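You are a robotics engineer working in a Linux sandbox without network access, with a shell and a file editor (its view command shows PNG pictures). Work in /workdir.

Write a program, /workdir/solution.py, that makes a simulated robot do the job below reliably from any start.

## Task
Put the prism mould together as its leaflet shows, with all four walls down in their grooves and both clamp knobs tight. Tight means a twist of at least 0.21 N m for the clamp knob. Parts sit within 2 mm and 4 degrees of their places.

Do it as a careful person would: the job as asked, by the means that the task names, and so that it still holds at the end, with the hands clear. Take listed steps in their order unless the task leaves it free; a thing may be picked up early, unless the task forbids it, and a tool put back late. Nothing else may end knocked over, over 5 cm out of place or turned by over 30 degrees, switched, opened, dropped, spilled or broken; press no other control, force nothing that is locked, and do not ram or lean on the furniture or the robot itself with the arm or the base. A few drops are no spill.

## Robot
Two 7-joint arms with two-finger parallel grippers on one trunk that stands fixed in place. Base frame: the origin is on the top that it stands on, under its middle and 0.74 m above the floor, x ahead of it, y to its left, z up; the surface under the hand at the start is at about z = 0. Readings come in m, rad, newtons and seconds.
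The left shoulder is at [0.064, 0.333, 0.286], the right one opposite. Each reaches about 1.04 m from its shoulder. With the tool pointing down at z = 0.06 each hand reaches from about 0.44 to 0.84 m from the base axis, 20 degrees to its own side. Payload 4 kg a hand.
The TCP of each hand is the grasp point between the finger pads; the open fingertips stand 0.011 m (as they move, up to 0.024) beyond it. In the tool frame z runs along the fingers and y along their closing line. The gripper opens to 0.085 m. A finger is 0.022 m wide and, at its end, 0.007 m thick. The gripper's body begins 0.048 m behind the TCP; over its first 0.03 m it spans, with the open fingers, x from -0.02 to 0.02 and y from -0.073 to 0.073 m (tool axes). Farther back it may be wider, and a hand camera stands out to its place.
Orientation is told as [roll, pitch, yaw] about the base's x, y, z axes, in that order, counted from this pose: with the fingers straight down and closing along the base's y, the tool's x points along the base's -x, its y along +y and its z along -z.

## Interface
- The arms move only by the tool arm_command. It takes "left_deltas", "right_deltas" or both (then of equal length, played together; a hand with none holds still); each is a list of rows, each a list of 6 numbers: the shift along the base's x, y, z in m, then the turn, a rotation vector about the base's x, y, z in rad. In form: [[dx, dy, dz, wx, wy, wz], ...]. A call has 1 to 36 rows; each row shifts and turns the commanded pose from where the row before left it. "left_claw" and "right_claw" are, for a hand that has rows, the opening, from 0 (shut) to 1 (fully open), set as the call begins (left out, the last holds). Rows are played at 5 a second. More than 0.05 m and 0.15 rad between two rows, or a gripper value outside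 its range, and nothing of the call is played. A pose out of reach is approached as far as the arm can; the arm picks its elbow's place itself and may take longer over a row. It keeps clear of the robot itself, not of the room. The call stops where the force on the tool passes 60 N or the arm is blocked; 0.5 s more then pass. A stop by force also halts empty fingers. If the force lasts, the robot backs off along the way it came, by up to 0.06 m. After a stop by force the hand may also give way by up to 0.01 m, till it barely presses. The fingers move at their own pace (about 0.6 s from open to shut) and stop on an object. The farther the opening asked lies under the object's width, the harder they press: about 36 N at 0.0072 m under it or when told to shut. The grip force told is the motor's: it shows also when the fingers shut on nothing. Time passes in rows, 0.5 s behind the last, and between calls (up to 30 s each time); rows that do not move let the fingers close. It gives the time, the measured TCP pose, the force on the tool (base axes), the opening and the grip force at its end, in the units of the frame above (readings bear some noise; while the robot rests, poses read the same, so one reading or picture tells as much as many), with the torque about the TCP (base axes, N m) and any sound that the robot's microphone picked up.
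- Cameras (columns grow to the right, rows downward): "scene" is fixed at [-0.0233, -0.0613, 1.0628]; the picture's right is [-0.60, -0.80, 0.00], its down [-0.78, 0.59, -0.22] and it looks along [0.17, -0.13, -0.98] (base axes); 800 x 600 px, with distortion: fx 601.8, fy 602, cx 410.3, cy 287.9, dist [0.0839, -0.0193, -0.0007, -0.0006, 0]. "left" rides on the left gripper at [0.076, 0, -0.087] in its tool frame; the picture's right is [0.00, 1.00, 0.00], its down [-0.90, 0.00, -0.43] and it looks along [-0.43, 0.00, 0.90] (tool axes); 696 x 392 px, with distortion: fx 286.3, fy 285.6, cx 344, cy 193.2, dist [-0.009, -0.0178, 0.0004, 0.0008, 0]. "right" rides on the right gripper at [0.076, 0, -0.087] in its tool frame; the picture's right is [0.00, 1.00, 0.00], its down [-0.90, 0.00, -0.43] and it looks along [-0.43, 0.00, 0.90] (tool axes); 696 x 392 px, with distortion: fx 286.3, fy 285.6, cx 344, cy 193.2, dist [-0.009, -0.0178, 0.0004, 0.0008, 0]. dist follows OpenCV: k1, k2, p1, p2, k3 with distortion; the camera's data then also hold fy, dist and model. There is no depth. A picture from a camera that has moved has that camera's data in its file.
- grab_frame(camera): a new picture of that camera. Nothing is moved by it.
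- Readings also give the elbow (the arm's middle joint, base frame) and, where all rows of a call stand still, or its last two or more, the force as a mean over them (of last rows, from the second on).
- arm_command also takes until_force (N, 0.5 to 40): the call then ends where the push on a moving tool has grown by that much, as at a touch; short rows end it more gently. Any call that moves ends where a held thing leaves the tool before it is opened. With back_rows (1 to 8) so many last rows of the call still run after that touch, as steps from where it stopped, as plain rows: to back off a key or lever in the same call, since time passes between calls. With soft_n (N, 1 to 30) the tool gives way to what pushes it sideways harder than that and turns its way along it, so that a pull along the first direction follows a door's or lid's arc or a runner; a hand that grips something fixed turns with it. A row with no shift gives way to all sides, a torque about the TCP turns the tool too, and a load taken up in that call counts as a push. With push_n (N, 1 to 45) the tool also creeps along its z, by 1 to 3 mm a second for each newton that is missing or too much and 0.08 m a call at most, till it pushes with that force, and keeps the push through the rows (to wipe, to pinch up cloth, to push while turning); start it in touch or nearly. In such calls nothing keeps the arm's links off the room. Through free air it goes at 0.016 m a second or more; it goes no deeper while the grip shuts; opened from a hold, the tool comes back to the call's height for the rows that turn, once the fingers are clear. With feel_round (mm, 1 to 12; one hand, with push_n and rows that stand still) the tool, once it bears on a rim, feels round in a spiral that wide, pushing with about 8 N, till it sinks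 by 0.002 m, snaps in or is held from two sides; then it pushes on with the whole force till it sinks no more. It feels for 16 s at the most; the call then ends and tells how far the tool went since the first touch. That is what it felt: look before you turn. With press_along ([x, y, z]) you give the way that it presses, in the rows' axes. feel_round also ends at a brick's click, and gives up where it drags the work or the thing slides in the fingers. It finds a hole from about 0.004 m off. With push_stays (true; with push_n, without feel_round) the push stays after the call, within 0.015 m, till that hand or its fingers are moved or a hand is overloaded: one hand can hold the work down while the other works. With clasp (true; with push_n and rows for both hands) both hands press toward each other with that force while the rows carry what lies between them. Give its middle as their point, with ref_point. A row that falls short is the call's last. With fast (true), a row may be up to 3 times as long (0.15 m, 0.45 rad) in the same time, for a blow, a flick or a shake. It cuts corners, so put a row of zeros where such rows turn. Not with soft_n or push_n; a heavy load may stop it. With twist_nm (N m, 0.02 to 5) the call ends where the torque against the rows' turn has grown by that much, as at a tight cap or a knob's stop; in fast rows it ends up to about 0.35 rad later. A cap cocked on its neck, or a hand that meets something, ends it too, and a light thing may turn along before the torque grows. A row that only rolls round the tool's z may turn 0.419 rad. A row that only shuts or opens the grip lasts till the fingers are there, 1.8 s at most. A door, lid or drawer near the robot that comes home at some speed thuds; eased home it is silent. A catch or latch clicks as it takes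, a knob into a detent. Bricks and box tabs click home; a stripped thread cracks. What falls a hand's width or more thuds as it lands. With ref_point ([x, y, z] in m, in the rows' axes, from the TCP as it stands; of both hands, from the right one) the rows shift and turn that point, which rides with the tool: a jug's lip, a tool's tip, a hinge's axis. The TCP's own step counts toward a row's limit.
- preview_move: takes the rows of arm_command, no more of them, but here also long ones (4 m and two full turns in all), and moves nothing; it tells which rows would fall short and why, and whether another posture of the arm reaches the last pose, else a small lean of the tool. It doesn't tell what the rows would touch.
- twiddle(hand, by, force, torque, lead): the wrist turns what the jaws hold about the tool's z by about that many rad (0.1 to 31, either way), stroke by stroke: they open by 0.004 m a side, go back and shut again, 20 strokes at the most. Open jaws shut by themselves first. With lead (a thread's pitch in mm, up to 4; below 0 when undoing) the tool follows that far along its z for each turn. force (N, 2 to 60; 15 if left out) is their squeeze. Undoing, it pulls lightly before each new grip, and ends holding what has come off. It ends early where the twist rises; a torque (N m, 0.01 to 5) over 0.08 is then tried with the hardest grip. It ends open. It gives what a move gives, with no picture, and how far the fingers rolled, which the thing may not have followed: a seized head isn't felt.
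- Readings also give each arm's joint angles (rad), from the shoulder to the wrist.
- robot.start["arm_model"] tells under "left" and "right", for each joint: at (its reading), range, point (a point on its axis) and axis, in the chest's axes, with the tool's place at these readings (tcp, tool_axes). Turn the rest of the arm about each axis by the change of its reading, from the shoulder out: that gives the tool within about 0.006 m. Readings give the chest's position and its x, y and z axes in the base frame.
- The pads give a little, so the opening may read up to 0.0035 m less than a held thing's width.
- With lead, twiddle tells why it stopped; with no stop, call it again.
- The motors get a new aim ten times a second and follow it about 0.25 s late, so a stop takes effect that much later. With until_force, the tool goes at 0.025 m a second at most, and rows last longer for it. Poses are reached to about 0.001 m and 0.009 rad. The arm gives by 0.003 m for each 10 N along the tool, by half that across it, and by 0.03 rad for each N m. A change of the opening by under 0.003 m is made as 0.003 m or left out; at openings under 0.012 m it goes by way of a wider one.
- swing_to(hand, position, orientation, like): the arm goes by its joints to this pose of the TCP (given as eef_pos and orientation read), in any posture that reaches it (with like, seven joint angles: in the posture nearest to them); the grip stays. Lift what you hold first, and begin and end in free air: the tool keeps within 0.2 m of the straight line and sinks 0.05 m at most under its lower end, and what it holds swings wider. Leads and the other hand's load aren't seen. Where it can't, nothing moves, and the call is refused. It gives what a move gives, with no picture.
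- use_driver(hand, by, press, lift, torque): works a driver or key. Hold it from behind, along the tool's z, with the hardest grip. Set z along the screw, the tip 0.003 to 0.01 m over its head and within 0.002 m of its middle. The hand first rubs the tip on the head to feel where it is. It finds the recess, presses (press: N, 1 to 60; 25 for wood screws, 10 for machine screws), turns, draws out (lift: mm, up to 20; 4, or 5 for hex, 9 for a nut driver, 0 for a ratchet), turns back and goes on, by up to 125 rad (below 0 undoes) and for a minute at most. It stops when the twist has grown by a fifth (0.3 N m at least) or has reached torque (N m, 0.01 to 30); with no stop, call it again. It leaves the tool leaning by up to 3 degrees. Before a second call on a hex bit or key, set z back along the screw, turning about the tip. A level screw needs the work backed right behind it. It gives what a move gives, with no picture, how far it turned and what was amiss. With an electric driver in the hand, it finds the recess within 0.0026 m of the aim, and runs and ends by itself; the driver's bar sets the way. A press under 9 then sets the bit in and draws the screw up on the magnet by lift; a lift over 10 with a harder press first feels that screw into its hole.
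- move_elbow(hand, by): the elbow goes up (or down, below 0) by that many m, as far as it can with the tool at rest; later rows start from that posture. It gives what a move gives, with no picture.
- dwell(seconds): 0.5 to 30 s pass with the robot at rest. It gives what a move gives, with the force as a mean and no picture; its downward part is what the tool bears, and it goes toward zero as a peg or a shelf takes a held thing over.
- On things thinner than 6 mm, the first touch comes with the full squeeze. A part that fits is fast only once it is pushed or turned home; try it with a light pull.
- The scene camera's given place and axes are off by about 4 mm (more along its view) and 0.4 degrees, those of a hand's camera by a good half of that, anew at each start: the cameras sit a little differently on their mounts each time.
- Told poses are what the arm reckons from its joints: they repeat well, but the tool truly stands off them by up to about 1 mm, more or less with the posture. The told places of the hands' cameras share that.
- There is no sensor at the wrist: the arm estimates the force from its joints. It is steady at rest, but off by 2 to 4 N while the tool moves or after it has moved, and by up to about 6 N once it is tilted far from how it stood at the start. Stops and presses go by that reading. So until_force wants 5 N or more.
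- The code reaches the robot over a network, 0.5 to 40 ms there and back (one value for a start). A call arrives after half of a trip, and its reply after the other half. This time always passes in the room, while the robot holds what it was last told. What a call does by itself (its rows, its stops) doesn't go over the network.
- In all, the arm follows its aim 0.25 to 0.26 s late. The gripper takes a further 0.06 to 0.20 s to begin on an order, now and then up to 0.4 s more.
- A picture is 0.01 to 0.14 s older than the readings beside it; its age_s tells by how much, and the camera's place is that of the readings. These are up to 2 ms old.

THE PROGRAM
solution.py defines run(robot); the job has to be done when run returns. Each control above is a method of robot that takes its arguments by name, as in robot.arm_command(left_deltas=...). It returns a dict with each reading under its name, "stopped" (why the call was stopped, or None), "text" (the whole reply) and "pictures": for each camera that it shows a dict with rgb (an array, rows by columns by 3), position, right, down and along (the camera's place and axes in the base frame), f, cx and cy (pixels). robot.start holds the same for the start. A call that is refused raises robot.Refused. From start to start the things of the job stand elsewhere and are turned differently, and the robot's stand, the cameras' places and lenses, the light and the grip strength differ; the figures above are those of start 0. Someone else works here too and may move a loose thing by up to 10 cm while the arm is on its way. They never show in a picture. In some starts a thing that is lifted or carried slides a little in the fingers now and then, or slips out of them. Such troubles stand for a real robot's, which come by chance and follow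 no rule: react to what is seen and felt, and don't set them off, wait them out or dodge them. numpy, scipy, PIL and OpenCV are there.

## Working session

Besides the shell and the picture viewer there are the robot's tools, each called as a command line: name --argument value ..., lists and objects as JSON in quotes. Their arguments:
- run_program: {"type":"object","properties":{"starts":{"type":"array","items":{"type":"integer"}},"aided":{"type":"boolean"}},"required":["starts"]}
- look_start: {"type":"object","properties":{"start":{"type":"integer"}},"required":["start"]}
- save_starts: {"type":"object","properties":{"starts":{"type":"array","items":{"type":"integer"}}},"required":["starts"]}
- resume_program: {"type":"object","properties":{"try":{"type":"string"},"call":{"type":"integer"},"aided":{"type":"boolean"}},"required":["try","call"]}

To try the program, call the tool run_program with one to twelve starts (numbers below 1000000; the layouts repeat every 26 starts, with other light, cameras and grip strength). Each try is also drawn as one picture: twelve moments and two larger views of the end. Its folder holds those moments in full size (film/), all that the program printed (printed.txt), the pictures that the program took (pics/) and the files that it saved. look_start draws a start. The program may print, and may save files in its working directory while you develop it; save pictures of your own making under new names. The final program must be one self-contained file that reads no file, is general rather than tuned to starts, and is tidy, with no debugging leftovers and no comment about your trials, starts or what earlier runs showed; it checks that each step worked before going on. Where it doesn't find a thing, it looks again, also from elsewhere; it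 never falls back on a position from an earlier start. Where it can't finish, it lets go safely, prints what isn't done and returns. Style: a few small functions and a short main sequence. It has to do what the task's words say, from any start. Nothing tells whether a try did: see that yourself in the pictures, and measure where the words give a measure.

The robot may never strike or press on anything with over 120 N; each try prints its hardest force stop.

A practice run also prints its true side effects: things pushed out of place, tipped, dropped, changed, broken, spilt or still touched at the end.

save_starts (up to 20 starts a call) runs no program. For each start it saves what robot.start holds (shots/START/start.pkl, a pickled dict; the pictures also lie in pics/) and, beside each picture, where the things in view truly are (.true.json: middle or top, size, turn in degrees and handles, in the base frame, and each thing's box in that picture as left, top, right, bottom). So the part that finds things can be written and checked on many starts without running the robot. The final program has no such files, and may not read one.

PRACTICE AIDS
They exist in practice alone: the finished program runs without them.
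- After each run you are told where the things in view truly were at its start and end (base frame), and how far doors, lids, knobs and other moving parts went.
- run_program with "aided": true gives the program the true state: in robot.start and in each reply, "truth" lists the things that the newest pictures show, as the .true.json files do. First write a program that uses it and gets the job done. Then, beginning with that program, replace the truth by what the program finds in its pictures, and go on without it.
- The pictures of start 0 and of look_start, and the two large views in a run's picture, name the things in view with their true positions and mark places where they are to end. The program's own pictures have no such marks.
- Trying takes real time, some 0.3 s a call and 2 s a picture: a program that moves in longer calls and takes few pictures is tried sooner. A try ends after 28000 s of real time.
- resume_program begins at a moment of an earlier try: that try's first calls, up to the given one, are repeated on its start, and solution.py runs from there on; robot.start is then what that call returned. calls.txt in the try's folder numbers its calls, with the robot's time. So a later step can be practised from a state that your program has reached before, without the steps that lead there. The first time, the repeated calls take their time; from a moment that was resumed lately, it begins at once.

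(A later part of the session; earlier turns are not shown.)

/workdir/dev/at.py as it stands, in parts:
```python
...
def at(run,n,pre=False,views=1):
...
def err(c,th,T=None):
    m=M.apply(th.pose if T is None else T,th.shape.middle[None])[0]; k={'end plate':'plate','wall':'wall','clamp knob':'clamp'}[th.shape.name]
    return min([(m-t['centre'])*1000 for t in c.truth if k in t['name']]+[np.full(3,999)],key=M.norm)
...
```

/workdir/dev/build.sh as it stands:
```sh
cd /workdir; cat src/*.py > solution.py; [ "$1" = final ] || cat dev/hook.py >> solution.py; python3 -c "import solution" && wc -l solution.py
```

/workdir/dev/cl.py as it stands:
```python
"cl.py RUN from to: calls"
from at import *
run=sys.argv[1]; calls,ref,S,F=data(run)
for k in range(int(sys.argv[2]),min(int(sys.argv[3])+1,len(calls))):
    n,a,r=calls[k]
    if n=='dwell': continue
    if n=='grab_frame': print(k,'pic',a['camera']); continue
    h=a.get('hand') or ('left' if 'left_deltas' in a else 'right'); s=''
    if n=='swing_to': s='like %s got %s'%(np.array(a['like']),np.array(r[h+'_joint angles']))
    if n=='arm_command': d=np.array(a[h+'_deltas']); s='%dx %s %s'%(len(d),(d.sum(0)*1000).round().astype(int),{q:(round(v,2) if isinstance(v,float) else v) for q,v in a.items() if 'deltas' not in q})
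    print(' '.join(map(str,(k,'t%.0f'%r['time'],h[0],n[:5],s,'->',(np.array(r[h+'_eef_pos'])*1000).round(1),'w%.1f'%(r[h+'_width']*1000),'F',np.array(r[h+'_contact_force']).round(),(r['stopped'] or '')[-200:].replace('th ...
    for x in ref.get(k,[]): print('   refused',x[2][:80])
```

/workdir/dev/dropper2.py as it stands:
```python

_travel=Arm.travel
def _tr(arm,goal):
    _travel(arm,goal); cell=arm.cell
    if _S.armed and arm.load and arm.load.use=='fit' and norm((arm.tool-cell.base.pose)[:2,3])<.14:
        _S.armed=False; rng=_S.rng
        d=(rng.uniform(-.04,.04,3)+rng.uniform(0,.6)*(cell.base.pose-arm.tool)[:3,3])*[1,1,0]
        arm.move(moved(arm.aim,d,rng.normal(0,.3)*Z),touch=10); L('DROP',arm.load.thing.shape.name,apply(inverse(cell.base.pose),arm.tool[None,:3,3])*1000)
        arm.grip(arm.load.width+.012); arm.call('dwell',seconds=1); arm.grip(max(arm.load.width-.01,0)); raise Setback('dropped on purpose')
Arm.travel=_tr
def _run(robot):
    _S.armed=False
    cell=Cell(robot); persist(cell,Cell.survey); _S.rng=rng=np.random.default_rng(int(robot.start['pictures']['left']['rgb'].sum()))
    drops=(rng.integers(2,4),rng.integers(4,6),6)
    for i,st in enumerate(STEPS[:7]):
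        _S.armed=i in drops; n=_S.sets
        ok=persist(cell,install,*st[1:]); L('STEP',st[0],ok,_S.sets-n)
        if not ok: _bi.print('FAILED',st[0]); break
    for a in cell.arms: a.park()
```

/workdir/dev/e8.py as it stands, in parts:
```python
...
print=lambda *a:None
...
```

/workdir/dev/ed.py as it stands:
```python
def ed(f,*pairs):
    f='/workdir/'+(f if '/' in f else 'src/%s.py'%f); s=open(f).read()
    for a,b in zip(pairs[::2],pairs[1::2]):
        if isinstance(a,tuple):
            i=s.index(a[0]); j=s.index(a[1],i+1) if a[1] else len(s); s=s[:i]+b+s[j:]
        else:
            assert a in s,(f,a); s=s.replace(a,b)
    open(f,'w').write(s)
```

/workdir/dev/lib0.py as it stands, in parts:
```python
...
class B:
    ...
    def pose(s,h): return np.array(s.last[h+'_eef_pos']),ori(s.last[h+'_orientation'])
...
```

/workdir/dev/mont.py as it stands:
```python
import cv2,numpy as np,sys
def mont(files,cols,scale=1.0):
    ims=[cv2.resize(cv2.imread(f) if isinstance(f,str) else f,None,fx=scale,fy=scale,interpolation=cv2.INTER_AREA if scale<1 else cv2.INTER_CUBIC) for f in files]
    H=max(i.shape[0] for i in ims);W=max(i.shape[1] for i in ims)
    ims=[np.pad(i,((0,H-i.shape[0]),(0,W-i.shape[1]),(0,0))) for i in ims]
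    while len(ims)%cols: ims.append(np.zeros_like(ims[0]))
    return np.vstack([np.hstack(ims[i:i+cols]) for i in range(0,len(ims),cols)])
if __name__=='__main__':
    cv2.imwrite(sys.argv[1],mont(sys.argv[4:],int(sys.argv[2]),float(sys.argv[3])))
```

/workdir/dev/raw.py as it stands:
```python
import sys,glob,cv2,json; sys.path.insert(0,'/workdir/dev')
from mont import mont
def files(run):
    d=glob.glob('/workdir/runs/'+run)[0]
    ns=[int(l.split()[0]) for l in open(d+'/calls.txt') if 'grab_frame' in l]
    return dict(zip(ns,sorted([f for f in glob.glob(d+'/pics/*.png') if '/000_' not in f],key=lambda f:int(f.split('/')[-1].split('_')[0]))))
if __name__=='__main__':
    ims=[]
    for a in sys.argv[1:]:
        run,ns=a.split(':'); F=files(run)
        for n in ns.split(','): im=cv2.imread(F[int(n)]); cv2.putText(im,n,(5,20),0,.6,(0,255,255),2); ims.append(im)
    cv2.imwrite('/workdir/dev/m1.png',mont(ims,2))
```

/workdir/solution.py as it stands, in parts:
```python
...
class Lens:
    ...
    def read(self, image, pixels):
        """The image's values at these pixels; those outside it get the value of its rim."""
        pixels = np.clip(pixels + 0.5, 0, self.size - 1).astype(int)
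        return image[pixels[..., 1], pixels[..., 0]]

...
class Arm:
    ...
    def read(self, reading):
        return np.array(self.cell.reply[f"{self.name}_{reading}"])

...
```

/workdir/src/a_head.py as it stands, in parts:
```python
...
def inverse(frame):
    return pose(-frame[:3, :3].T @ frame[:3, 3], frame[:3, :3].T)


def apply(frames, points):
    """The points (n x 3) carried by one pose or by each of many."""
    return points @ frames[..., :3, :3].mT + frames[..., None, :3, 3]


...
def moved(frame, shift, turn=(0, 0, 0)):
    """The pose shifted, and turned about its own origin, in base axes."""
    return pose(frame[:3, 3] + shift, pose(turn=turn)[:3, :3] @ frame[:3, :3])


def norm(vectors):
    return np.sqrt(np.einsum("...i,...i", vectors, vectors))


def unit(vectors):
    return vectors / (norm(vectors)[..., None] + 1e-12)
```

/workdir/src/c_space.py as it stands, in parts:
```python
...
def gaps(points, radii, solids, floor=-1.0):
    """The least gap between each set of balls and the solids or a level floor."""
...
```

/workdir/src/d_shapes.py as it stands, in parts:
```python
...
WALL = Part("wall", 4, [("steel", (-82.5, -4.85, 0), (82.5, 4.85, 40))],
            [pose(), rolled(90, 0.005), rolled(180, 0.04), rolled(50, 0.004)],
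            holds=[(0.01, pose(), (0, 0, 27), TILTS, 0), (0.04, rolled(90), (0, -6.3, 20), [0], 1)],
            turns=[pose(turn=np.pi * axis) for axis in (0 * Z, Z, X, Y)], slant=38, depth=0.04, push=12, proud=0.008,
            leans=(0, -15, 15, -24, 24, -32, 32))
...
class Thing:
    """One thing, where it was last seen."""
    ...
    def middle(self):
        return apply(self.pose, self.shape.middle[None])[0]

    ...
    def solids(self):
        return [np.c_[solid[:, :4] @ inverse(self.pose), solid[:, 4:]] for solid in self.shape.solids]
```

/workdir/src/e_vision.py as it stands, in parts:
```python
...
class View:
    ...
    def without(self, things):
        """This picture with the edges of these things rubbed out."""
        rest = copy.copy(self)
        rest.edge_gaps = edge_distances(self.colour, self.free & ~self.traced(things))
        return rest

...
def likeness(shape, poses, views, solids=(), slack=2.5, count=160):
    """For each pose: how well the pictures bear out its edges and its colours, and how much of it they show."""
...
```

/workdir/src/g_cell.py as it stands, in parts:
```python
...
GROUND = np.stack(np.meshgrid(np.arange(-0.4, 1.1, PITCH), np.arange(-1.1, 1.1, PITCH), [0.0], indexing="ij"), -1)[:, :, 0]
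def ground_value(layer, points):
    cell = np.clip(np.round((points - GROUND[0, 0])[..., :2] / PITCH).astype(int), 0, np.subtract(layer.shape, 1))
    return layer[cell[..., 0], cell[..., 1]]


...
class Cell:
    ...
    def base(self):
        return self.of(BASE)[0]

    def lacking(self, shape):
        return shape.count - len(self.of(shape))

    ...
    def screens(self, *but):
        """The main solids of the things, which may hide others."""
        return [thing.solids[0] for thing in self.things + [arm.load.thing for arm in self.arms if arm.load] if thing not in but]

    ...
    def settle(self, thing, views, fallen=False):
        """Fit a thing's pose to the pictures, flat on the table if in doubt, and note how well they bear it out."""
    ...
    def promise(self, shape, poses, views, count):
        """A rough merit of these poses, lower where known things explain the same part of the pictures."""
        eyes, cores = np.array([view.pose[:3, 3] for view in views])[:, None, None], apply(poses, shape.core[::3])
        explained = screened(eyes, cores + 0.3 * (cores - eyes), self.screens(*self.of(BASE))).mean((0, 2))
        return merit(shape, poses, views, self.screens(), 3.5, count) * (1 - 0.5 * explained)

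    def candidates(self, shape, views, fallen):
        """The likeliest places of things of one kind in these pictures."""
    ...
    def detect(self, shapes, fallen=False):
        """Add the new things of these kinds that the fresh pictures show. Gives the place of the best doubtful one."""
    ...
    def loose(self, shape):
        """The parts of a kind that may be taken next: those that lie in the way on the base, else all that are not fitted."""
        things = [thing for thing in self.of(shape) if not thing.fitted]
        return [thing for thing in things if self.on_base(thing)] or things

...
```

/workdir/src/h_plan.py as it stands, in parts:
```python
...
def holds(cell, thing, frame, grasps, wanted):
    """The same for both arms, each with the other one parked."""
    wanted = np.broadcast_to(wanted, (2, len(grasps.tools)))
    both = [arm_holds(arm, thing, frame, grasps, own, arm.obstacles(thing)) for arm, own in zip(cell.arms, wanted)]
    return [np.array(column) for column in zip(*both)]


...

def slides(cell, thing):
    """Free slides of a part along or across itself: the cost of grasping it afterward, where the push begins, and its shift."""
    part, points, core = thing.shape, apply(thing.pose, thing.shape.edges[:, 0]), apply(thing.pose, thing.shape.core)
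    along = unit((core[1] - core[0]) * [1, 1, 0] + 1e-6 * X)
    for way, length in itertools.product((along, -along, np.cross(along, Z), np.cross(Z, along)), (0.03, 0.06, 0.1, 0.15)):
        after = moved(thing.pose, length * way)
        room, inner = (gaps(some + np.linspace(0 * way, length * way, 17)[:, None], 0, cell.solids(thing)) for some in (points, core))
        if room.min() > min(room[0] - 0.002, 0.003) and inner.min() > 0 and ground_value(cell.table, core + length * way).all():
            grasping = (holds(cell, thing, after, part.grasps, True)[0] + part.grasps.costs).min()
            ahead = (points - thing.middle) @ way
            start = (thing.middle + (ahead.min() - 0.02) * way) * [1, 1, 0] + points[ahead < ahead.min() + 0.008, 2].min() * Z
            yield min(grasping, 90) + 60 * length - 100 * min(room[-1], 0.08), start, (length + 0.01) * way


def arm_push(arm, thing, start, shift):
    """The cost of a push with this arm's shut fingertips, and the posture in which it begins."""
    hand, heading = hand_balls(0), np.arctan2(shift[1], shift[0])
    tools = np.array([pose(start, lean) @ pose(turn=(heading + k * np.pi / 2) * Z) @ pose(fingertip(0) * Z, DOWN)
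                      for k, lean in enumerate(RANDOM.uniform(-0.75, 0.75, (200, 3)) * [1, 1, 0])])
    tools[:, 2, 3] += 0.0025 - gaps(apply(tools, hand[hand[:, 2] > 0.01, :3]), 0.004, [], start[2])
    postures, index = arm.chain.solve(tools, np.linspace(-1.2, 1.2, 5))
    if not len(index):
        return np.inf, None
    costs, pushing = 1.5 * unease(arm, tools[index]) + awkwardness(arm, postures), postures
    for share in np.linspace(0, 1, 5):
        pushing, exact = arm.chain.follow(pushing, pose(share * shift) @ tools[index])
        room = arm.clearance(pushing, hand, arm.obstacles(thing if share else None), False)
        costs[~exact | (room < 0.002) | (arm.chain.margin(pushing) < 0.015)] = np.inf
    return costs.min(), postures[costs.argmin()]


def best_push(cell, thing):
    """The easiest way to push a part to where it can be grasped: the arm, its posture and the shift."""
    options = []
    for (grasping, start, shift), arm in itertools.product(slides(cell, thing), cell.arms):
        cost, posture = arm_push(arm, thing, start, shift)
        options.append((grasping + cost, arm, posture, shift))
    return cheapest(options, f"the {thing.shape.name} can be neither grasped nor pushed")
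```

```bash
cd /workdir/dev; export OMP_NUM_THREADS=1; ./lg 040_start24 330 640 xxx | grep -vE 'detect|inspect' | cut -c1-125;  ./lg 040_start11 565 640 xxx | grep -vE 'inspect' | cut -c1-80;  grep -A7 'DROP clamp' ../runs/040_start7/log.txt | cut -c1-80
```

```text
335 671 confirm 0.77 wall at [320. 121.5 20. ] yaw -41.5 tilt 0.0 | err [1. 0.5 -0. ] yaw -42.0 tilt 0
339 677 confirm 0.79 wall at [319.9 121.4 20. ] yaw -41.7 tilt 0.0 | err [0.9 0.4 -0. ] yaw -42.0 tilt 0
342 684 width 0.0099 33.3
347 697 DROP wall [[-34.51 -11.1 172.9 ]]
350 701 !! Trying again: dropped on purpose.
355 707 found wall 0.79 [265.77 -261.21 45.82] [0.25 0.7 0.67]
364 723 found wall 0.56 [-100.56 -139.39 26.49] [0.01 0.78 0.63]
364 723 take left wall [-100.56 -139.39 26.49] grasp 0 tilt 52 [1.41 1.07 0. 1.46 -0.85 1.26 0.82]
370 738 confirm 0.60 wall at [-106.5 -136.3 29.7] yaw 84.7 tilt 43.6 | err [-336.5 133.7 -0.3] yaw -90.0 tilt 0
370 738 !! Trying again: the wall lies otherwise than was thought.
370 738 take left wall [-106.47 -136.35 29.66] grasp 81 tilt 43 [1.44 0.87 0. 1.85 -1.14 0.85 1.06]
375 743 confirm 0.55 wall at [-108.8 -137.2 30.1] yaw -90.6 tilt 40.2 | err [-338.8 132.8 0.1] yaw -90.0 tilt 0
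380 751 confirm 0.56 wall at [-112.2 -140.2 28.7] yaw -91.4 tilt 37.8 | err [-342.2 129.8 -1.3] yaw -90.0 tilt 0
383 755 !! Trying again: the fingers did not shut on the wall.
392 771 found wall 0.50 [203.77 -140.25 48.43] [0.41 -0.05 -0.91]
527 1088 found wall 0.47 [575.2 -101.77 13.15] [-0.06 1. -0.07]
538 1122 !! Trying again: no wall can be reached.
618 1320 found wall 0.62 [525.01 -424.45 14.38] [-0.05 0.99 -0.14]
628 1354 found wall 0.52 [525.17 -422.97 8.68] [-0. 0.99 -0.15]
628 1354 !! Trying again: the wall can be neither grasped nor pushed.
633 1377 found wall 0.55 [529.31 -421.98 5. ] [-0. 1. 0.]
567 1210 DROP clamp knob [[-70.02 -4.59 178.2 ]]
568 1211 arm_command ["left joints allow a turn about the tool's z of: [0.698, -
570 1214 !! Trying again: dropped on purpose.
571 1215 detect ['clamp knob'] 0 cpu 0.0
577 1228 detect ['clamp knob'] 1 cpu 1.4
582 1241 detect ['clamp knob'] 2 cpu 4.5
587 1256 detect ['clamp knob'] 3 cpu 4.4
592 1267 detect ['clamp knob'] 4 cpu 5.3
596 1277 detect ['clamp knob'] 5 cpu 7.5
601 1292 detect ['clamp knob'] 6 cpu 9.5
423   840 DROP clamp knob [[-63.55  37.73 178.4 ]]
424   841    arm_command ["right joints allow a turn about the tool's z of: [5.4
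426   844 !! Trying again: dropped on purpose.
427   845  detect ['clamp knob'] 0 cpu 0.0
433   858  detect ['clamp knob'] 1 cpu 2.6
438   868  detect ['clamp knob'] 2 cpu 3.8
443   885  detect ['clamp knob'] 3 cpu 4.7
448   903  detect ['clamp knob'] 4 cpu 9.7
```

```bash
cd /workdir/dev; export OMP_NUM_THREADS=1; python3 at.py 0.68 040_start24:355,364,375 040_start11:577,582 040_start7:433; python3 cl.py 040_start24 355 364 | grep pic
```

```text
355 pic left
359 pic left
364 pic left
```

View /workdir/dev/m1.png

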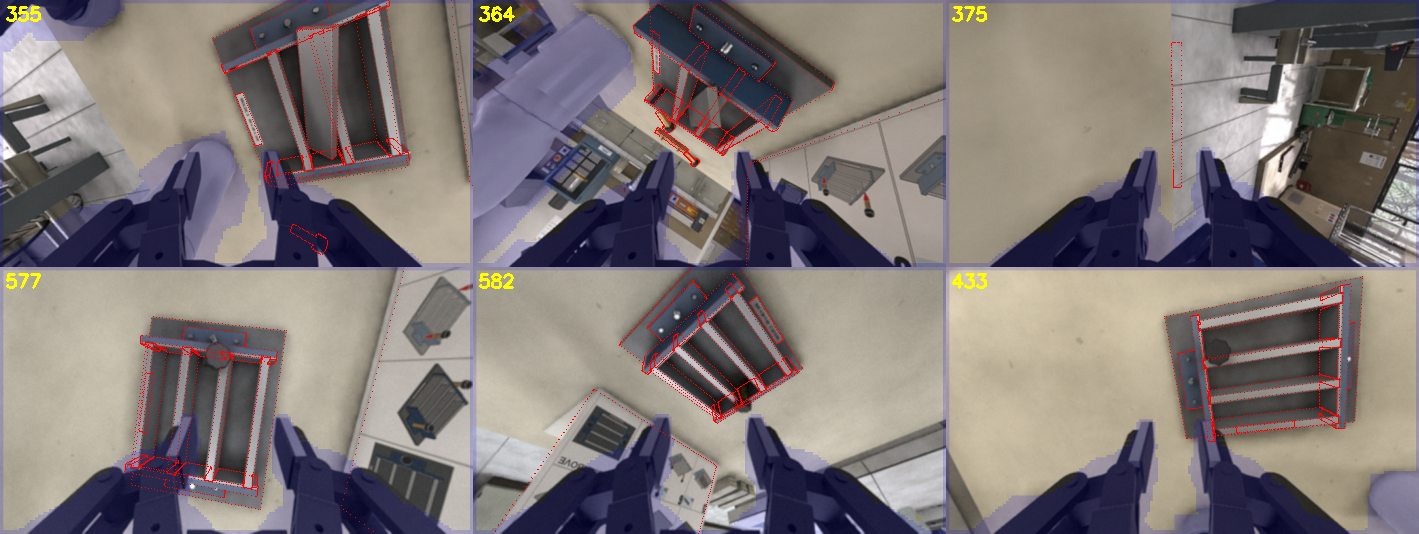

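```bash
cd /workdir/dev; export OMP_NUM_THREADS=1; cat > e.py <<'E'
from ed import ed
ed('g_cell','''    def candidates(self, shape, views, fallen):
        """The likeliest places of things of one kind in these pictures."""
        table, poses = cv2.blur(np.float32(self.table), (5, 5)) * (norm(GROUND) < 1.07), []
''','''    def candidates(self, shape, views, fallen, hints):
        """The likeliest places of things of one kind in these pictures, beginning with the hinted ones."""
        table, poses = cv2.blur(np.float32(self.table), (5, 5)) * (norm(GROUND) < 1.07), list(hints)
''','''        for _ in range(self.lacking(shape) + 5):
''','''        promise[:len(hints)] = 1
        for _ in range(self.lacking(shape) + len(hints) + 5):
''','''                promise *= np.clip(norm(cores - cores[best]).mean(1) / 0.04 - 0.2, 0, 1)
                promise[gaps(cores, 0, thing.solids) < 0.003] *= np.clip(2.5 - 4 * thing.score, 0, 0.7) if shape is WALL else 0.6
''','''                promise[best] = 0
                if best >= len(hints):
                    promise *= np.clip(norm(cores - cores[best]).mean(1) / 0.04 - 0.2, 0, 1)
                    promise[gaps(cores, 0, thing.solids) < 0.003] *= np.clip(2.5 - 4 * thing.score, 0, 0.7) if shape is WALL else 0.6
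''','def detect(self, shapes, fallen=False):','def detect(self, shapes, fallen=False, hints=()):',
'self.candidates(shape, views, anyhow)]','self.candidates(shape, views, anyhow, hints if anyhow else ())]',
'''            self.things = known
            likely = self.detect([shape], True)''','''            self.things = known
            likely = self.detect([shape], True, [thing.pose])''')
ed('h_plan','downward = tools[:, 2, 2] < -0.3','downward = (tools[:, 2, 2] < -0.3) & (np.abs(tools[:, 2, 1]) < 0.75)')
E
python3 e.py; cat > t56.py <<'E'
from at import *
c=at('040_start24',355); h=c.things[-1]; print(h.shape.name,h.middle)
c=at('040_start24',364,views=3); c.things=c.things[:-1]
vs=[v.without(c.things) for v in c.views]
print('hint',[np.array(M.likeness(M.WALL,h.pose[None],[v],c.screens())).ravel() for v in c.views])
for t in c.candidates(M.WALL,vs,True,[h.pose]): print('  %.2f'%t.score,t.middle*1000,err(c,t),M.gaps(M.apply(t.pose,t.shape.core),0,c.solids()))
for run,n,p in ('040_start11',596,(.54,-.014,.011)),('040_start7',448,(.344,-.056,.01)):
    c=at(run,n,views=6); T=M.pose(p); print(run)
    t=c.settle(M.Thing(M.KNOB,T),c.views,True); print(t.score,t.middle,t.pose[2,:3])
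    print([np.array(M.likeness(M.KNOB,t.pose[None],[v],c.screens())).ravel() for v in c.views],np.array(M.likeness(M.KNOB,t.pose[None],c.views,c.screens())).ravel())
    vs=[v.without(c.things) for v in c.views]
    for t in sorted(c.candidates(M.KNOB,vs,True,[]),key=lambda t:-t.score)[:2]: print('  %.2f'%t.score,t.middle*1000,t.pose[2,:3])
E
python3 t56.py
```

```text
wall [ 0.27 -0.26  0.05]
hint [array([0.81, 0.83, 0.97]), array([0.52, 0.9 , 0.95]), array([0.54, 0.5 , 0.99])]
  0.84 [ 265.19 -261.02   48.2 ] [0.19 0.98 0.2 ] 0.007979004643857479
  0.38 [ -48.88 -157.72   66.86] [-278.88  112.28   36.86] 0.052408549934625626
  0.43 [-123.77 -131.33   27.09] [-353.77  138.67   -2.91] 0.06542417407035828
  0.56 [-100.56 -139.39   26.49] [-330.56  130.61   -3.51] 0.06522652506828308
  0.26 [ -96.13 -382.73   54.83] [-326.13 -112.73   24.83] 0.0427338071167469
  0.31 [ -76.54 -159.01   64.66] [-306.54  110.99   34.66] 0.05126839503645897
  0.25 [ 200.61 -634.46   69.47] [ -29.39 -364.46   39.47] 0.06833790987730026
040_start11
0.08746923074882137 [ 0.55 -0.01  0.04] [0.04 0.39 0.92]
[array([0.12, 0.5 , 0.99]), array([0.31, 0.35, 0.92]), array([0.19, 0.5 , 0.58]), array([0.16, 0.11, 0.98]), array([0.3 , 0.22, 0.9 ])] [0.24 0.21 4.36]
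  0.22 [86.71 14.95 23.84] [0.   0.99 0.16]
  0.17 [552.09 -21.06  39.95] [-0.02  0.1   0.99]
040_start7
0.22632609342410848 [ 0.34 -0.06  0.04] [-0.09 -0.16  0.98]
[array([0.78, 0.5 , 0.98]), array([0.39, 0.5 , 0.68]), array([0.47, 0.2 , 0.53]), array([0. , 0.5, 0. ])] [0.65 0.2  2.18]
  0.32 [ 394.41 -748.34   57.44] [ 0.19  0.29 -0.94]
  0.28 [  45.11 -455.04   29.61] [-0.    0.97 -0.23]
```

```bash
cd /workdir/dev; export OMP_NUM_THREADS=1; cat > t57.py <<'E'
from at import *
import time
for a in sys.argv[1:]:
    run,n=a.split(':'); c=at('040_start'+run,int(n),views=0); t=c.loose(M.WALL)[0]
    co=M.holds(c,t,t.pose,M.WALL.grasps,True)[0]+M.WALL.grasps.costs; k=np.unravel_index(co.argmin(),co.shape)[1]
    print(a,M.apply(M.inverse(c.base.pose),t.middle[None])[0]*1000,t.pose[2,:3],'grasp %.1f'%co.min(),M.WALL.grasps.widths[k],end=' ')
    if co.min()==np.inf:
        try: r=M.best_push(c,t); print('push',r[0].name,r[2])
        except M.Setback as e: print(e,[(round(g),s) for g,_,s in M.slides(c,t)])
    else: print()
E
for s in 0 9 11; do grep -B1 'take.*wall' ../runs/040_start$s/log.txt | grep found | awk -v s=$s '{printf "%s:%s ",s,$1}'; done; echo; python3 t57.py 9:301 0:354 0:402
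```

```text
0:224 0:354 0:402 9:197 9:301 11:223 11:302 11:400 
9:301 [ 11.22 -14.01  35.94] [0.26 0.97 0.01] grasp inf 0.01 push left [ 0.04 -0.    0.  ]
0:354 [  6.85 -10.58  35.93] [0.26 0.97 0.02] grasp inf 0.01 the wall can be neither grasped nor pushed [(7, array([-0.04, -0.  ,  0.  ])), (9, array([-0.07, -0.  ,  0.  ])), (13, array([-0.11, -0.  ,  0.  ])), (15, array([-0.16, -0.  ,  0.  ]))]
0:402 [15.44 -2.84 36.95] [-0.26 -0.97  0.04] grasp inf 0.01 the wall can be neither grasped nor pushed [(8, array([-0.04, -0.  ,  0.  ])), (10, array([-0.07, -0.  ,  0.  ])), (13, array([-0.11, -0.01,  0.  ])), (15, array([-0.16, -0.01,  0.  ]))]
```

```bash
cd /workdir/dev; export OMP_NUM_THREADS=1; cat > e.py <<'E'
from ed import ed
ed('h_plan',('def slides(','def arm_push'),'''def slides(cell, thing):
    """Free slides of a part along or across itself: the cost of grasping it afterward, where the push begins, and its shift.

    A push begins low behind the part's middle or, at a higher cost, just behind its highest corner.
    """
    part, points, core = thing.shape, apply(thing.pose, thing.shape.edges[:, 0]), apply(thing.pose, thing.shape.core)
    along = unit((core[1] - core[0]) * [1, 1, 0] + 1e-6 * X)
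    for way, length in itertools.product((along, -along, np.cross(along, Z), np.cross(Z, along)), (0.03, 0.06, 0.1, 0.15)):
        room = gaps(points[:, None] + np.linspace(0 * way, length * way, 17)[:, None, None], 0, cell.solids(thing))
        touching = (room < 0.003).sum(1)
        if touching.max() <= 1.5 * touching[0] and ground_value(cell.table, core + length * way).all():
            grasping = (holds(cell, thing, moved(thing.pose, length * way), part.grasps, True)[0] + part.grasps.costs).min()
            cost, ahead = min(grasping, 90) + 60 * length - 100 * min(room[-1].min(), 0.08), (points - thing.middle) @ way
            rear = points[ahead < ahead.min() + 0.008]
            low = (thing.middle + ahead.min() * way) * [1, 1, 0] + rear[:, 2].min() * Z
            for extra, spot in (0, low), (20, rear[rear[:, 2].argmax()] - 0.009 * Z):
                yield cost + extra, spot - 0.02 * way, (length + 0.01) * way


''')
E
python3 e.py; python3 t57.py 9:301 0:354 0:402 0:224 9:197 11:302 11:400; head -c 600 t45.py; echo; head -c 500 t46.py
```

```text
9:301 [ 11.22 -14.01  35.94] [0.26 0.97 0.01] grasp inf 0.01 push left [-0.04  0.    0.  ]
0:354 [  6.85 -10.58  35.93] [0.26 0.97 0.02] grasp inf 0.01 push left [-0.04 -0.    0.  ]
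0:402 [15.44 -2.84 36.95] [-0.26 -0.97  0.04] grasp inf 0.01 push left [-0.01  0.16  0.  ]
0:224 [ -5.83 -21.89  35.99] [-0.26  0.97  0.01] grasp 7.1 0.04 
9:197 [18.57 14.65 37.07] [-0.26 -0.96 -0.05] grasp 6.3 0.04 
11:302 [39.45  8.13 54.12] [-0.   -1.    0.01] grasp 9.6 0.04 
11:400 [ -6.42 -41.49  36.05] [-0.27  0.96  0.02] grasp 5.2 0.04 
import sys; sys.argv=[sys.argv[0],'x']; exec(open('t44.py').read())
BAD=pickle.load(open('bad0.pkl','rb'))+pickle.load(open('bad1.pkl','rb'))
import collections; C={}; rows=collections.defaultdict(list)
for i,(s,k,F) in enumerate(BAD):
    c=C.setdefault(s,None) or setup(s); C[s]=c; part=SH[k]; S=scene(c,part); th=Thing(part,F); c.things.append(th)
    rest=int(np.argmax(part.rests[:,2,:3]@F[2,:3]))
    tk=holds(c,th,F,part.grasps,True)[0]
    free=min(arm_holds(a,th,F,part.grasps,np.ones(len(part.grasps.tools),bool),[box(pose(),(5,5,5),(6,6,6))])[0].min() for a in c.arms)
    P=apply(F,part.e
import sys; A=sys.argv[1:]; sys.argv=[sys.argv[0],'x']; exec(open('t44.py').read())
BAD=pickle.load(open('bad0.pkl','rb'))+pickle.load(open('bad1.pkl','rb')); C={}; ok=0
for i,(s,k,F) in enumerate(BAD):
    if (len(A)==1 and i%2!=int(A[0])) or (len(A)>1 and str(i) not in A[1:]): continue
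    c=C.setdefault(s,None) or setup(s); C[s]=c; part=SH[k]; S=scene(c,part); th=Thing(part,F); c.things.append(th); out=[]; t0=time.time(); m0=th.middle.round(2)
    for it in range(4):
        try: best_pick(c,
```

```bash
cd /workdir/dev; export OMP_NUM_THREADS=1; (timeout 560 python3 t46.py 0 > o0.txt 2>&1 & timeout 560 python3 t46.py 1 > o1.txt 2>&1; wait); wc -l o0.txt o1.txt; tail -n 2 o0.txt o1.txt | cut -c1-150; cat o0.txt o1.txt | grep -c neither
```

```text
  18 o0.txt
  25 o1.txt
  43 total
==> o0.txt <==
82 21 plate [ 0.21 -0.44] 12 r tilt 26 over 0 along 60 | OK
directly ok 27

==> o1.txt <==
87 23 wall [ 0.06 -0.09] 13 l tilt 26 over 8 across 30 | OK
directly ok 20
0
```

```bash
cd /workdir/dev; export OMP_NUM_THREADS=1; cat o0.txt o1.txt | grep -v 'OK$' | cut -c1-140; sed -i 's/STEPS\[:7\]/STEPS[:6]/' dropper2.py; sh build.sh; cat dropper2.py >> ../solution.py
```

```text
24 12 wall [0.42 0.05] 57 r tilt 6 over 5 along 30 | l tilt 4 over 4 along 30 | r tilt 6 over -5 along 30 | l tilt 4 over -3 along 30
directly ok 27
directly ok 20
1797 solution.py
```

run_program --starts '[0,9,24,4,5,6,12,20]' --aided true

```text
start 0: the program ran to its end; ended at 843 s after 395 calls; force stops 0; side effects: none; picture: runs/041_start0/film.png
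truly, at the start (base frame, m): grooved end plate middle [0.248, -0.346, 0.02], turned 94.0 degrees; grooved end plate middle [0.14, -0.672, 0.02], turned -80.0 degrees; mould wall middle [0.228, -0.011, 0.02], turned 1.0 degrees; mould wall middle [0.37, 0.069, 0.02], turned 112.0 degrees; mould wall middle [0.236, 0.12, 0.02], turned -86.0 degrees; mould wall middle [0.148, 0.122, 0.02], turned 92.0 degrees; clamp knob middle [0.32, -0.427, 0.012], turned -8.0 degrees; prism mould base middle [0.255, -0.17, 0.014], turned -90.0 degrees; prism mould leaflet middle [0.567, -0.251, 0.133], turned -99.0 degrees; knob peg block middle [0.18, -0.459, 0.013], turned -85.0 degrees; mortar prism middle [0.6, 0.246, 0.02], turned -85.0 degrees
truly, at the end (base frame, m): grooved end plate middle [0.255, -0.27, 0.03], turned -90.0 degrees; grooved end plate middle [0.255, -0.07, 0.03], turned 90.0 degrees; mould wall middle [0.18, -0.171, 0.03], turned 90.0 degrees; mould wall middle [0.33, -0.169, 0.03], turned 90.0 degrees; mould wall middle [0.28, -0.169, 0.03], turned 90.0 degrees; mould wall middle [0.231, -0.171, 0.03], turned -90.0 degrees; clamp knob middle [0.32, -0.427, 0.012], turned -8.0 degrees; clamp knob middle [0.101, -0.416, 0.012], turned 117.0 degrees

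start 9: the program ran to its end; ended at 874 s after 419 calls; force stops 0; side effects: none; picture: runs/041_start9/film.png
truly, at the start (base frame, m): grooved end plate middle [0.335, -0.457, 0.02], turned 74.0 degrees; grooved end plate middle [0.295, -0.745, 0.02], turned -124.0 degrees; mould wall middle [0.305, 0.016, 0.02], turned -77.0 degrees; mould wall middle [0.077, -0.117, 0.02], turned 90.0 degrees; mould wall middle [0.196, 0.081, 0.02], turned -59.0 degrees; mould wall middle [0.4, 0.041, 0.02], turned -78.0 degrees; clamp knob middle [0.179, -0.598, 0.012], turned -127.0 degrees; clamp knob middle [0.429, -0.373, 0.012], turned -77.0 degrees; prism mould leaflet middle [0.598, -0.191, 0.133], turned -90.0 degrees; knob peg block middle [0.305, -0.61, 0.013], turned -90.0 degrees; prism mould base middle [0.305, -0.22, 0.014], turned -90.0 degrees; mortar prism middle [0.65, 0.196, 0.02], turned -85.0 degrees; mortar prism middle [0.65, 0.258, 0.02], turned -92.0 degrees
truly, at the end (base frame, m): grooved end plate middle [0.305, -0.12, 0.03], turned 90.0 degrees; grooved end plate middle [0.305, -0.32, 0.03], turned -90.0 degrees; mould wall middle [0.38, -0.22, 0.03], turned -90.0 degrees; mould wall middle [0.28, -0.219, 0.03], turned 90.0 degrees; mould wall middle [0.23, -0.22, 0.03], turned -90.0 degrees; mould wall middle [0.33, -0.221, 0.03], turned 90.0 degrees; clamp knob middle [0.179, -0.598, 0.012], turned -127.0 degrees; clamp knob middle [0.429, -0.373, 0.012], turned -77.0 degrees; knob peg block middle [0.305, -0.61, 0.013], turned -90.0 degrees

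start 24: the program ran to its end; ended at 1252 s after 576 calls; force stops 0; side effects: none; picture: runs/041_start24/film.png
truly, at the start (base frame, m): grooved end plate middle [0.29, -0.438, 0.02], turned 89.0 degrees; grooved end plate middle [0.352, -0.555, 0.02], turned -117.0 degrees; mould wall middle [0.409, 0.073, 0.02], turned 27.0 degrees; mould wall middle [0.217, -0.002, 0.02], turned 135.0 degrees; mould wall middle [0.073, 0.08, 0.02], turned 94.0 degrees; mould wall middle [0.035, -0.15, 0.02], turned -91.0 degrees; clamp knob middle [0.315, -0.737, 0.012], turned -105.0 degrees; clamp knob middle [0.189, -0.522, 0.012], turned -147.0 degrees; prism mould leaflet middle [0.503, -0.234, 0.133], turned -87.0 degrees; prism mould base middle [0.255, -0.27, 0.014], turned -90.0 degrees; mortar prism middle [0.6, 0.146, 0.02], turned -85.0 degrees; mortar prism middle [0.6, 0.208, 0.02], turned -92.0 degrees; mortar prism middle [0.6, 0.27, 0.02], turned -87.0 degrees
truly, at the end (base frame, m): grooved end plate middle [0.255, -0.17, 0.03], turned 90.0 degrees; grooved end plate middle [0.255, -0.369, 0.03], turned -89.0 degrees; mould wall middle [0.33, -0.27, 0.03], turned -90.0 degrees; mould wall middle [0.281, -0.27, 0.03], turned -90.0 degrees; mould wall middle [0.181, -0.271, 0.03], turned 90.0 degrees; mould wall middle [0.23, -0.269, 0.03], turned -90.0 degrees; clamp knob middle [0.315, -0.737, 0.012], turned -105.0 degrees; clamp knob middle [0.189, -0.522, 0.012], turned -147.0 degrees; knob peg block middle [0.221, -0.707, 0.013], turned -96.0 degrees

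start 4: the program ran to its end; ended at 782 s after 392 calls; force stops 0; side effects: none; picture: runs/041_start4/film.png
truly, at the start (base frame, m): grooved end plate middle [0.371, -0.377, 0.02], turned 83.0 degrees; grooved end plate middle [0.431, -0.462, 0.02], turned 76.0 degrees; mould wall middle [0.124, -0.118, 0.02], turned -107.0 degrees; mould wall middle [0.299, 0.158, 0.02], turned 153.0 degrees; mould wall middle [0.33, 0.015, 0.02], turned -1.0 degrees; mould wall middle [0.447, 0.17, 0.02], turned 59.0 degrees; clamp knob middle [0.159, -0.288, 0.012], turned -104.0 degrees; clamp knob middle [0.167, -0.432, 0.012], turned 9.0 degrees; knob peg block middle [0.305, -0.56, 0.013], turned -90.0 degrees; prism mould leaflet middle [0.64, -0.172, 0.133], turned -89.0 degrees; prism mould base middle [0.305, -0.17, 0.014], turned -90.0 degrees; mortar prism middle [0.65, 0.246, 0.02], turned -85.0 degrees
truly, at the end (base frame, m): grooved end plate middle [0.305, -0.27, 0.03], turned -90.0 degrees; grooved end plate middle [0.305, -0.07, 0.03], turned 89.0 degrees; mould wall middle [0.33, -0.17, 0.03], turned -90.0 degrees; mould wall middle [0.28, -0.169, 0.03], turned 90.0 degrees; mould wall middle [0.23, -0.17, 0.03], turned -90.0 degrees; mould wall middle [0.38, -0.171, 0.03], turned 90.0 degrees; clamp knob middle [0.159, -0.288, 0.012], turned -104.0 degrees; clamp knob middle [0.167, -0.432, 0.012], turned 9.0 degrees; knob peg block middle [0.305, -0.56, 0.013], turned -90.0 degrees

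start 5: the program ran to its end; ended at 753 s after 373 calls; force stops 0; side effects: none; picture: runs/041_start5/film.png
truly, at the start (base frame, m): grooved end plate middle [0.458, -0.453, 0.02], turned -40.0 degrees; grooved end plate middle [0.223, -0.385, 0.02], turned -61.0 degrees; mould wall middle [0.099, -0.075, 0.02], turned 70.0 degrees; mould wall middle [0.16, 0.109, 0.02], turned -108.0 degrees; mould wall middle [0.235, 0.129, 0.02], turned -100.0 degrees; mould wall middle [0.351, 0.083, 0.02], turned 157.0 degrees; clamp knob middle [0.238, -0.613, 0.012], turned -63.0 degrees; clamp knob middle [0.472, -0.249, 0.012], turned -14.0 degrees; prism mould base middle [0.305, -0.12, 0.014], turned -90.0 degrees; knob peg block middle [0.305, -0.51, 0.013], turned -90.0 degrees; prism mould leaflet middle [0.621, -0.14, 0.133], turned -88.0 degrees
truly, at the end (base frame, m): grooved end plate middle [0.305, -0.02, 0.03], turned 90.0 degrees; grooved end plate middle [0.306, -0.22, 0.03], turned -90.0 degrees; mould wall middle [0.231, -0.12, 0.03], turned 90.0 degrees; mould wall middle [0.28, -0.121, 0.03], turned -90.0 degrees; mould wall middle [0.33, -0.121, 0.03], turned -90.0 degrees; mould wall middle [0.38, -0.12, 0.03], turned 90.0 degrees; clamp knob middle [0.238, -0.613, 0.012], turned -63.0 degrees; clamp knob middle [0.472, -0.249, 0.012], turned -14.0 degrees

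start 6: the program ran to its end; ended at 1068 s after 482 calls; force stops 0; side effects: none; picture: runs/041_start6/film.png
truly, at the start (base frame, m): grooved end plate middle [0.198, -0.393, 0.02], turned -90.0 degrees; grooved end plate middle [0.236, -0.503, 0.02], turned -72.0 degrees; mould wall middle [0.076, -0.146, 0.02], turned -166.0 degrees; mould wall middle [0.21, 0.028, 0.02], turned -111.0 degrees; mould wall middle [0.31, 0.108, 0.02], turned 84.0 degrees; mould wall middle [0.426, 0.051, 0.02], turned 83.0 degrees; clamp knob middle [0.362, -0.707, 0.012], turned -37.0 degrees; clamp knob middle [0.399, -0.687, 0.012], turned 54.0 degrees; prism mould leaflet middle [0.608, -0.195, 0.133], turned -94.0 degrees; knob peg block middle [0.312, -0.651, 0.013], turned -101.0 degrees; mortar prism middle [0.65, 0.196, 0.02], turned -85.0 degrees; mortar prism middle [0.65, 0.258, 0.02], turned -92.0 degrees; prism mould base middle [0.305, -0.22, 0.014], turned -90.0 degrees
truly, at the end (base frame, m):

start 12: the program ran to its end; ended at 762 s after 380 calls; force stops 0; side effects: none; picture: runs/041_start12/film.png
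truly, at the start (base frame, m): grooved end plate middle [0.371, -0.213, 0.02], turned 2.0 degrees; grooved end plate middle [0.21, -0.475, 0.02], turned -76.0 degrees; mould wall middle [0.021, 0.222, 0.02], turned 10.0 degrees; mould wall middle [0.154, 0.417, 0.02], turned -177.0 degrees; mould wall middle [0.395, 0.074, 0.02], turned 83.0 degrees; mould wall middle [0.349, 0.316, 0.02], turned 56.0 degrees; clamp knob middle [0.104, -0.154, 0.012], turned 105.0 degrees; clamp knob middle [0.211, -0.25, 0.012], turned -161.0 degrees; prism mould leaflet middle [0.526, -0.013, 0.133], turned -90.0 degrees; knob peg block middle [0.255, -0.36, 0.013], turned -90.0 degrees; prism mould base middle [0.255, 0.03, 0.014], turned -90.0 degrees; mortar prism middle [0.6, 0.446, 0.02], turned -85.0 degrees
truly, at the end (base frame, m): grooved end plate middle [0.255, 0.13, 0.03], turned 90.0 degrees; grooved end plate middle [0.255, -0.07, 0.03], turned -90.0 degrees; mould wall middle [0.181, 0.03, 0.03], turned 90.0 degrees; mould wall middle [0.231, 0.03, 0.03], turned 90.0 degrees; mould wall middle [0.33, 0.03, 0.03], turned 90.0 degrees; mould wall middle [0.281, 0.03, 0.03], turned -90.0 degrees; clamp knob middle [0.104, -0.154, 0.012], turned 105.0 degrees; clamp knob middle [0.211, -0.25, 0.012], turned -161.0 degrees

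start 20: the program ran to its end; ended at 814 s after 415 calls; force stops 0; side effects: none; picture: runs/041_start20/film.png
truly, at the start (base frame, m): grooved end plate middle [0.383, -0.464, 0.02], turned 80.0 degrees; grooved end plate middle [0.222, -0.699, 0.02], turned -89.0 degrees; mould wall middle [0.214, 0.063, 0.02], turned -140.0 degrees; mould wall middle [0.464, -0.074, 0.02], turned -89.0 degrees; mould wall middle [0.418, 0.022, 0.02], turned -97.0 degrees; mould wall middle [0.096, -0.116, 0.02], turned 38.0 degrees; clamp knob middle [0.2, -0.513, 0.012], turned -125.0 degrees; clamp knob middle [0.443, -0.312, 0.012], turned 45.0 degrees; prism mould base middle [0.305, -0.22, 0.014], turned -90.0 degrees; prism mould leaflet middle [0.599, -0.332, 0.133], turned -87.0 degrees; knob peg block middle [0.305, -0.61, 0.013], turned -90.0 degrees; mortar prism middle [0.65, 0.196, 0.02], turned -85.0 degrees
truly, at the end (base frame, m): grooved end plate middle [0.305, -0.12, 0.03], turned 90.0 degrees; grooved end plate middle [0.305, -0.32, 0.03], turned -90.0 degrees; mould wall middle [0.33, -0.221, 0.03], turned -90.0 degrees; mould wall middle [0.231, -0.22, 0.03], turned -90.0 degrees; mould wall middle [0.38, -0.221, 0.03], turned -90.0 degrees; mould wall middle [0.28, -0.219, 0.03], turned -90.0 degrees; clamp knob middle [0.2, -0.513, 0.012], turned -125.0 degrees; clamp knob middle [0.443, -0.312, 0.012], turned 45.0 degrees; knob peg block middle [0.305, -0.61, 0.013], turned -90.0 degrees
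```

```bash
cd /workdir/dev; sh build.sh final; ./sb 041; grep -c push ../runs/041_*/log.txt | tr '\n' ' '
```

```text
1730 solution.py
== 041_start0
187 dropped on purpose. |210 wall lies otherwise than was thought. |285 dropped on purpose.
== 041_start12
178 dropped on purpose.
== 041_start20
149 dropped on purpose. x2 |305 left arm was stopped: stopped in row 4 (left hand
== 041_start24
154 dropped on purpose.
== 041_start4
156 dropped on purpose.
== 041_start5
150 dropped on purpose.
== 041_start6
85 right arm did not get there: stopped (right hand): held thing left tool |241 dropped on purpose. x2 |364 no wall can be reached.
== 041_start9
187 dropped on purpose. |216 no wall can be reached. |302 dropped on purpose.
../runs/041_start0/log.txt:0 ../runs/041_start12/log.txt:0 ../runs/041_start20/log.txt:0 ../runs/041_start24/log.txt:0 ../runs/041_start4/log.txt:0 ../runs/041_start5/log.txt:0 ../runs/041_start6/log.txt:2 ../runs/041_start9/log.txt:1 
```

```bash
cd /workdir/dev; cp -r ../src ../keep/src041; grep -E 'STEP|push' ../runs/041_start6/log.txt | cut -c1-120; tail -4 ../runs/041_start6/log.txt | cut -c1-120; python3 -c "
import cv2; im=cv2.imread('/workdir/runs/041_start6/film.png'); cv2.imwrite('m1.png',im[400:])"
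```

```text
161   346 STEP the left end plate True 1
194   404 STEP the right end plate True 0
223   470 STEP wall 1 True 0
314   654 STEP wall 2 True 1
354   738 push left wall [ 292.66 -233.07   36.54] by [-29.5  157.26  -0.  ] z [-0.02 -0.03 -1.  ] [ 1.19  1.19  0.    0
373   806 push left wall [ 289.68 -222.82   34.91] by [-19.14 108.32   0.  ] z [ 0.17 -0.14 -0.98] [1.26 0.99 0.   1.04 
444   984 STEP wall 3 True 3
479  1060 STEP wall 4 True 0
475  1054   inserted [ 0.17  0.17  0.19 -0.82  1.57 -2.69] [ 1.1  0.5 -3.6]
475  1054   let go [ 230.36 -219.46   10.  ] [ 0.17  0.17  0.19 -0.82  1.57 -2.69]
479  1060 STEP wall 4 True 0
482  1068 cpu 161.149211359
```

View /workdir/dev/m1.png

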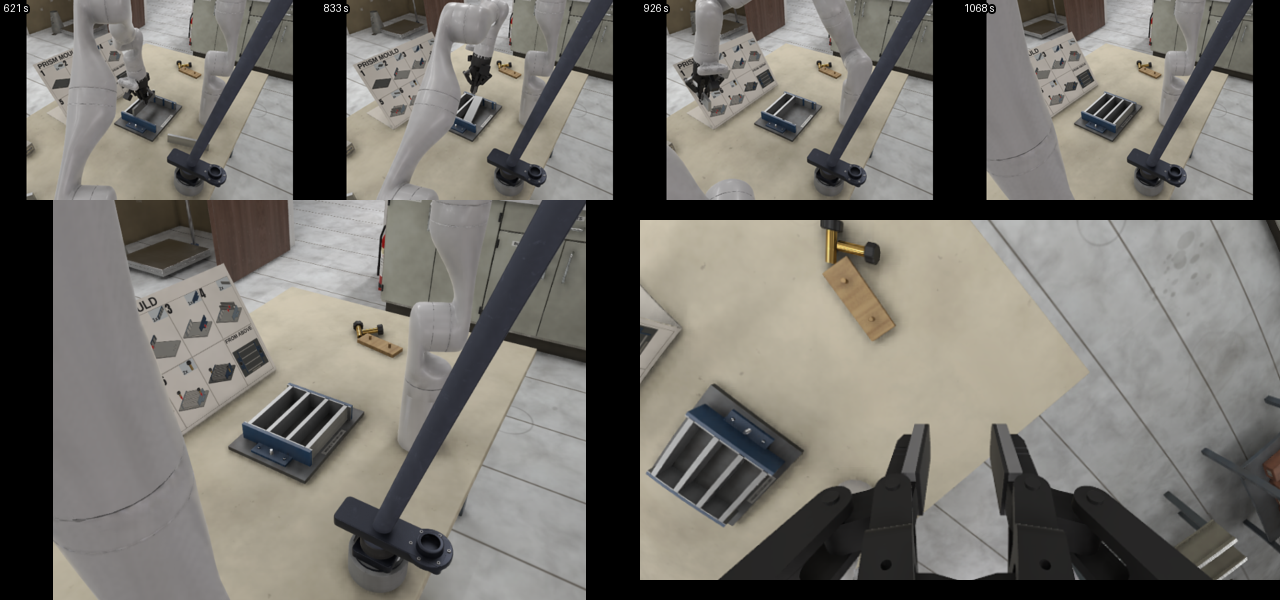

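```bash
cd /workdir; sh dev/build.sh final; python3 - <<'E'
import ast,re,collections
s=open('solution.py').read(); t=ast.parse(s)
w=collections.Counter(re.findall(r'[A-Za-z_]\w*',s))
names={n.name for n in ast.walk(t) if isinstance(n,(ast.FunctionDef,ast.ClassDef))}|{n.id for n in ast.walk(t) if isinstance(n,ast.Name) and isinstance(n.ctx,ast.Store)}|{n.attr for n in ast.walk(t) if isinstance(n,ast.Attribute) and isinstance(n.ctx,ast.Store)}
print('unused',[n for n in names if w[n]<2])
for f in ast.walk(t):
    if isinstance(f,ast.FunctionDef):
        st={n.id for n in ast.walk(f) if isinstance(n,ast.Name) and isinstance(n.ctx,ast.Store)}|{a.arg for a in f.args.args}
        ld={n.id for n in ast.walk(f) if isinstance(n,ast.Name) and isinstance(n.ctx,ast.Load)}
        if st-ld-{'_','self'}: print(f.name,st-ld)
print('longest',sorted((f.end_lineno-f.lineno+1,f.name) for f in ast.walk(t) if isinstance(f,ast.FunctionDef))[-3:])
E
grep -nE 'open\(|pickle|truth|print\(|import ' solution.py | cut -c1-110; awk 'length>138{print FILENAME": "$0}' src/*.py | sed 's/src\///'
```

```text
1730 solution.py
unused []
longest [(25, 'candidates'), (25, 'solve'), (26, 'likeness')]
2:import contextlib
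3:import copy
4:import functools
5:import itertools
7:import cv2
8:import numpy as np
9:from scipy.sparse.csgraph import dijkstra
10:from scipy.spatial.distance import cdist
11:from scipy.spatial.transform import Rotation
1706:            print(f"Trying again: {setback}.")
1730:    print("Not done: " + ", ".join(step[0] for step in todo) + "." if todo else "The mould is assembled a
d_shapes.py:              "print": (-1.2, 0.6, -0.17, -0.02), "wood": (-0.8, 0.2, 0.13, 0.4), "brass": (-2, 0.6, 0.14, 2), "black": (-3, -0.6, -0.2, 0.1)}
d_shapes.py:                     entries.append((tool, squared, width, cost + extra, "fit" if fitting else "pass" if number and not rounded else "move"))
f_arm.py:         sway = np.clip(np.sin(2 * np.pi * shares * [5, 13.5]) * [2, 1], -1, 1) * np.interp(shares, [0, 0.07, 0.45, 0.6, 1], [0, 0.6, 1, 1, 0.4])
g_cell.py:         view.covers = arm.lens.read(view.free, pixels) * np.clip(2.1 - 2.5 * norm(local), 0, 1) * ~screened(view.pose[:3, 3], GROUND + 0.012 * Z, self.screens())
g_cell.py:         gain = (framed * ~screened(cameras[:, None, :3, 3], points, self.solids(but)) * np.minimum(1.2 * distance / norm(local), 1) ** 3).mean(1)
i_work.py:     load = Load(thing, grasps.squared[number] @ inverse(thing.pose @ grasps.tools[number]) @ arm.tool, grasps.widths[number], grasps.uses[number])
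```

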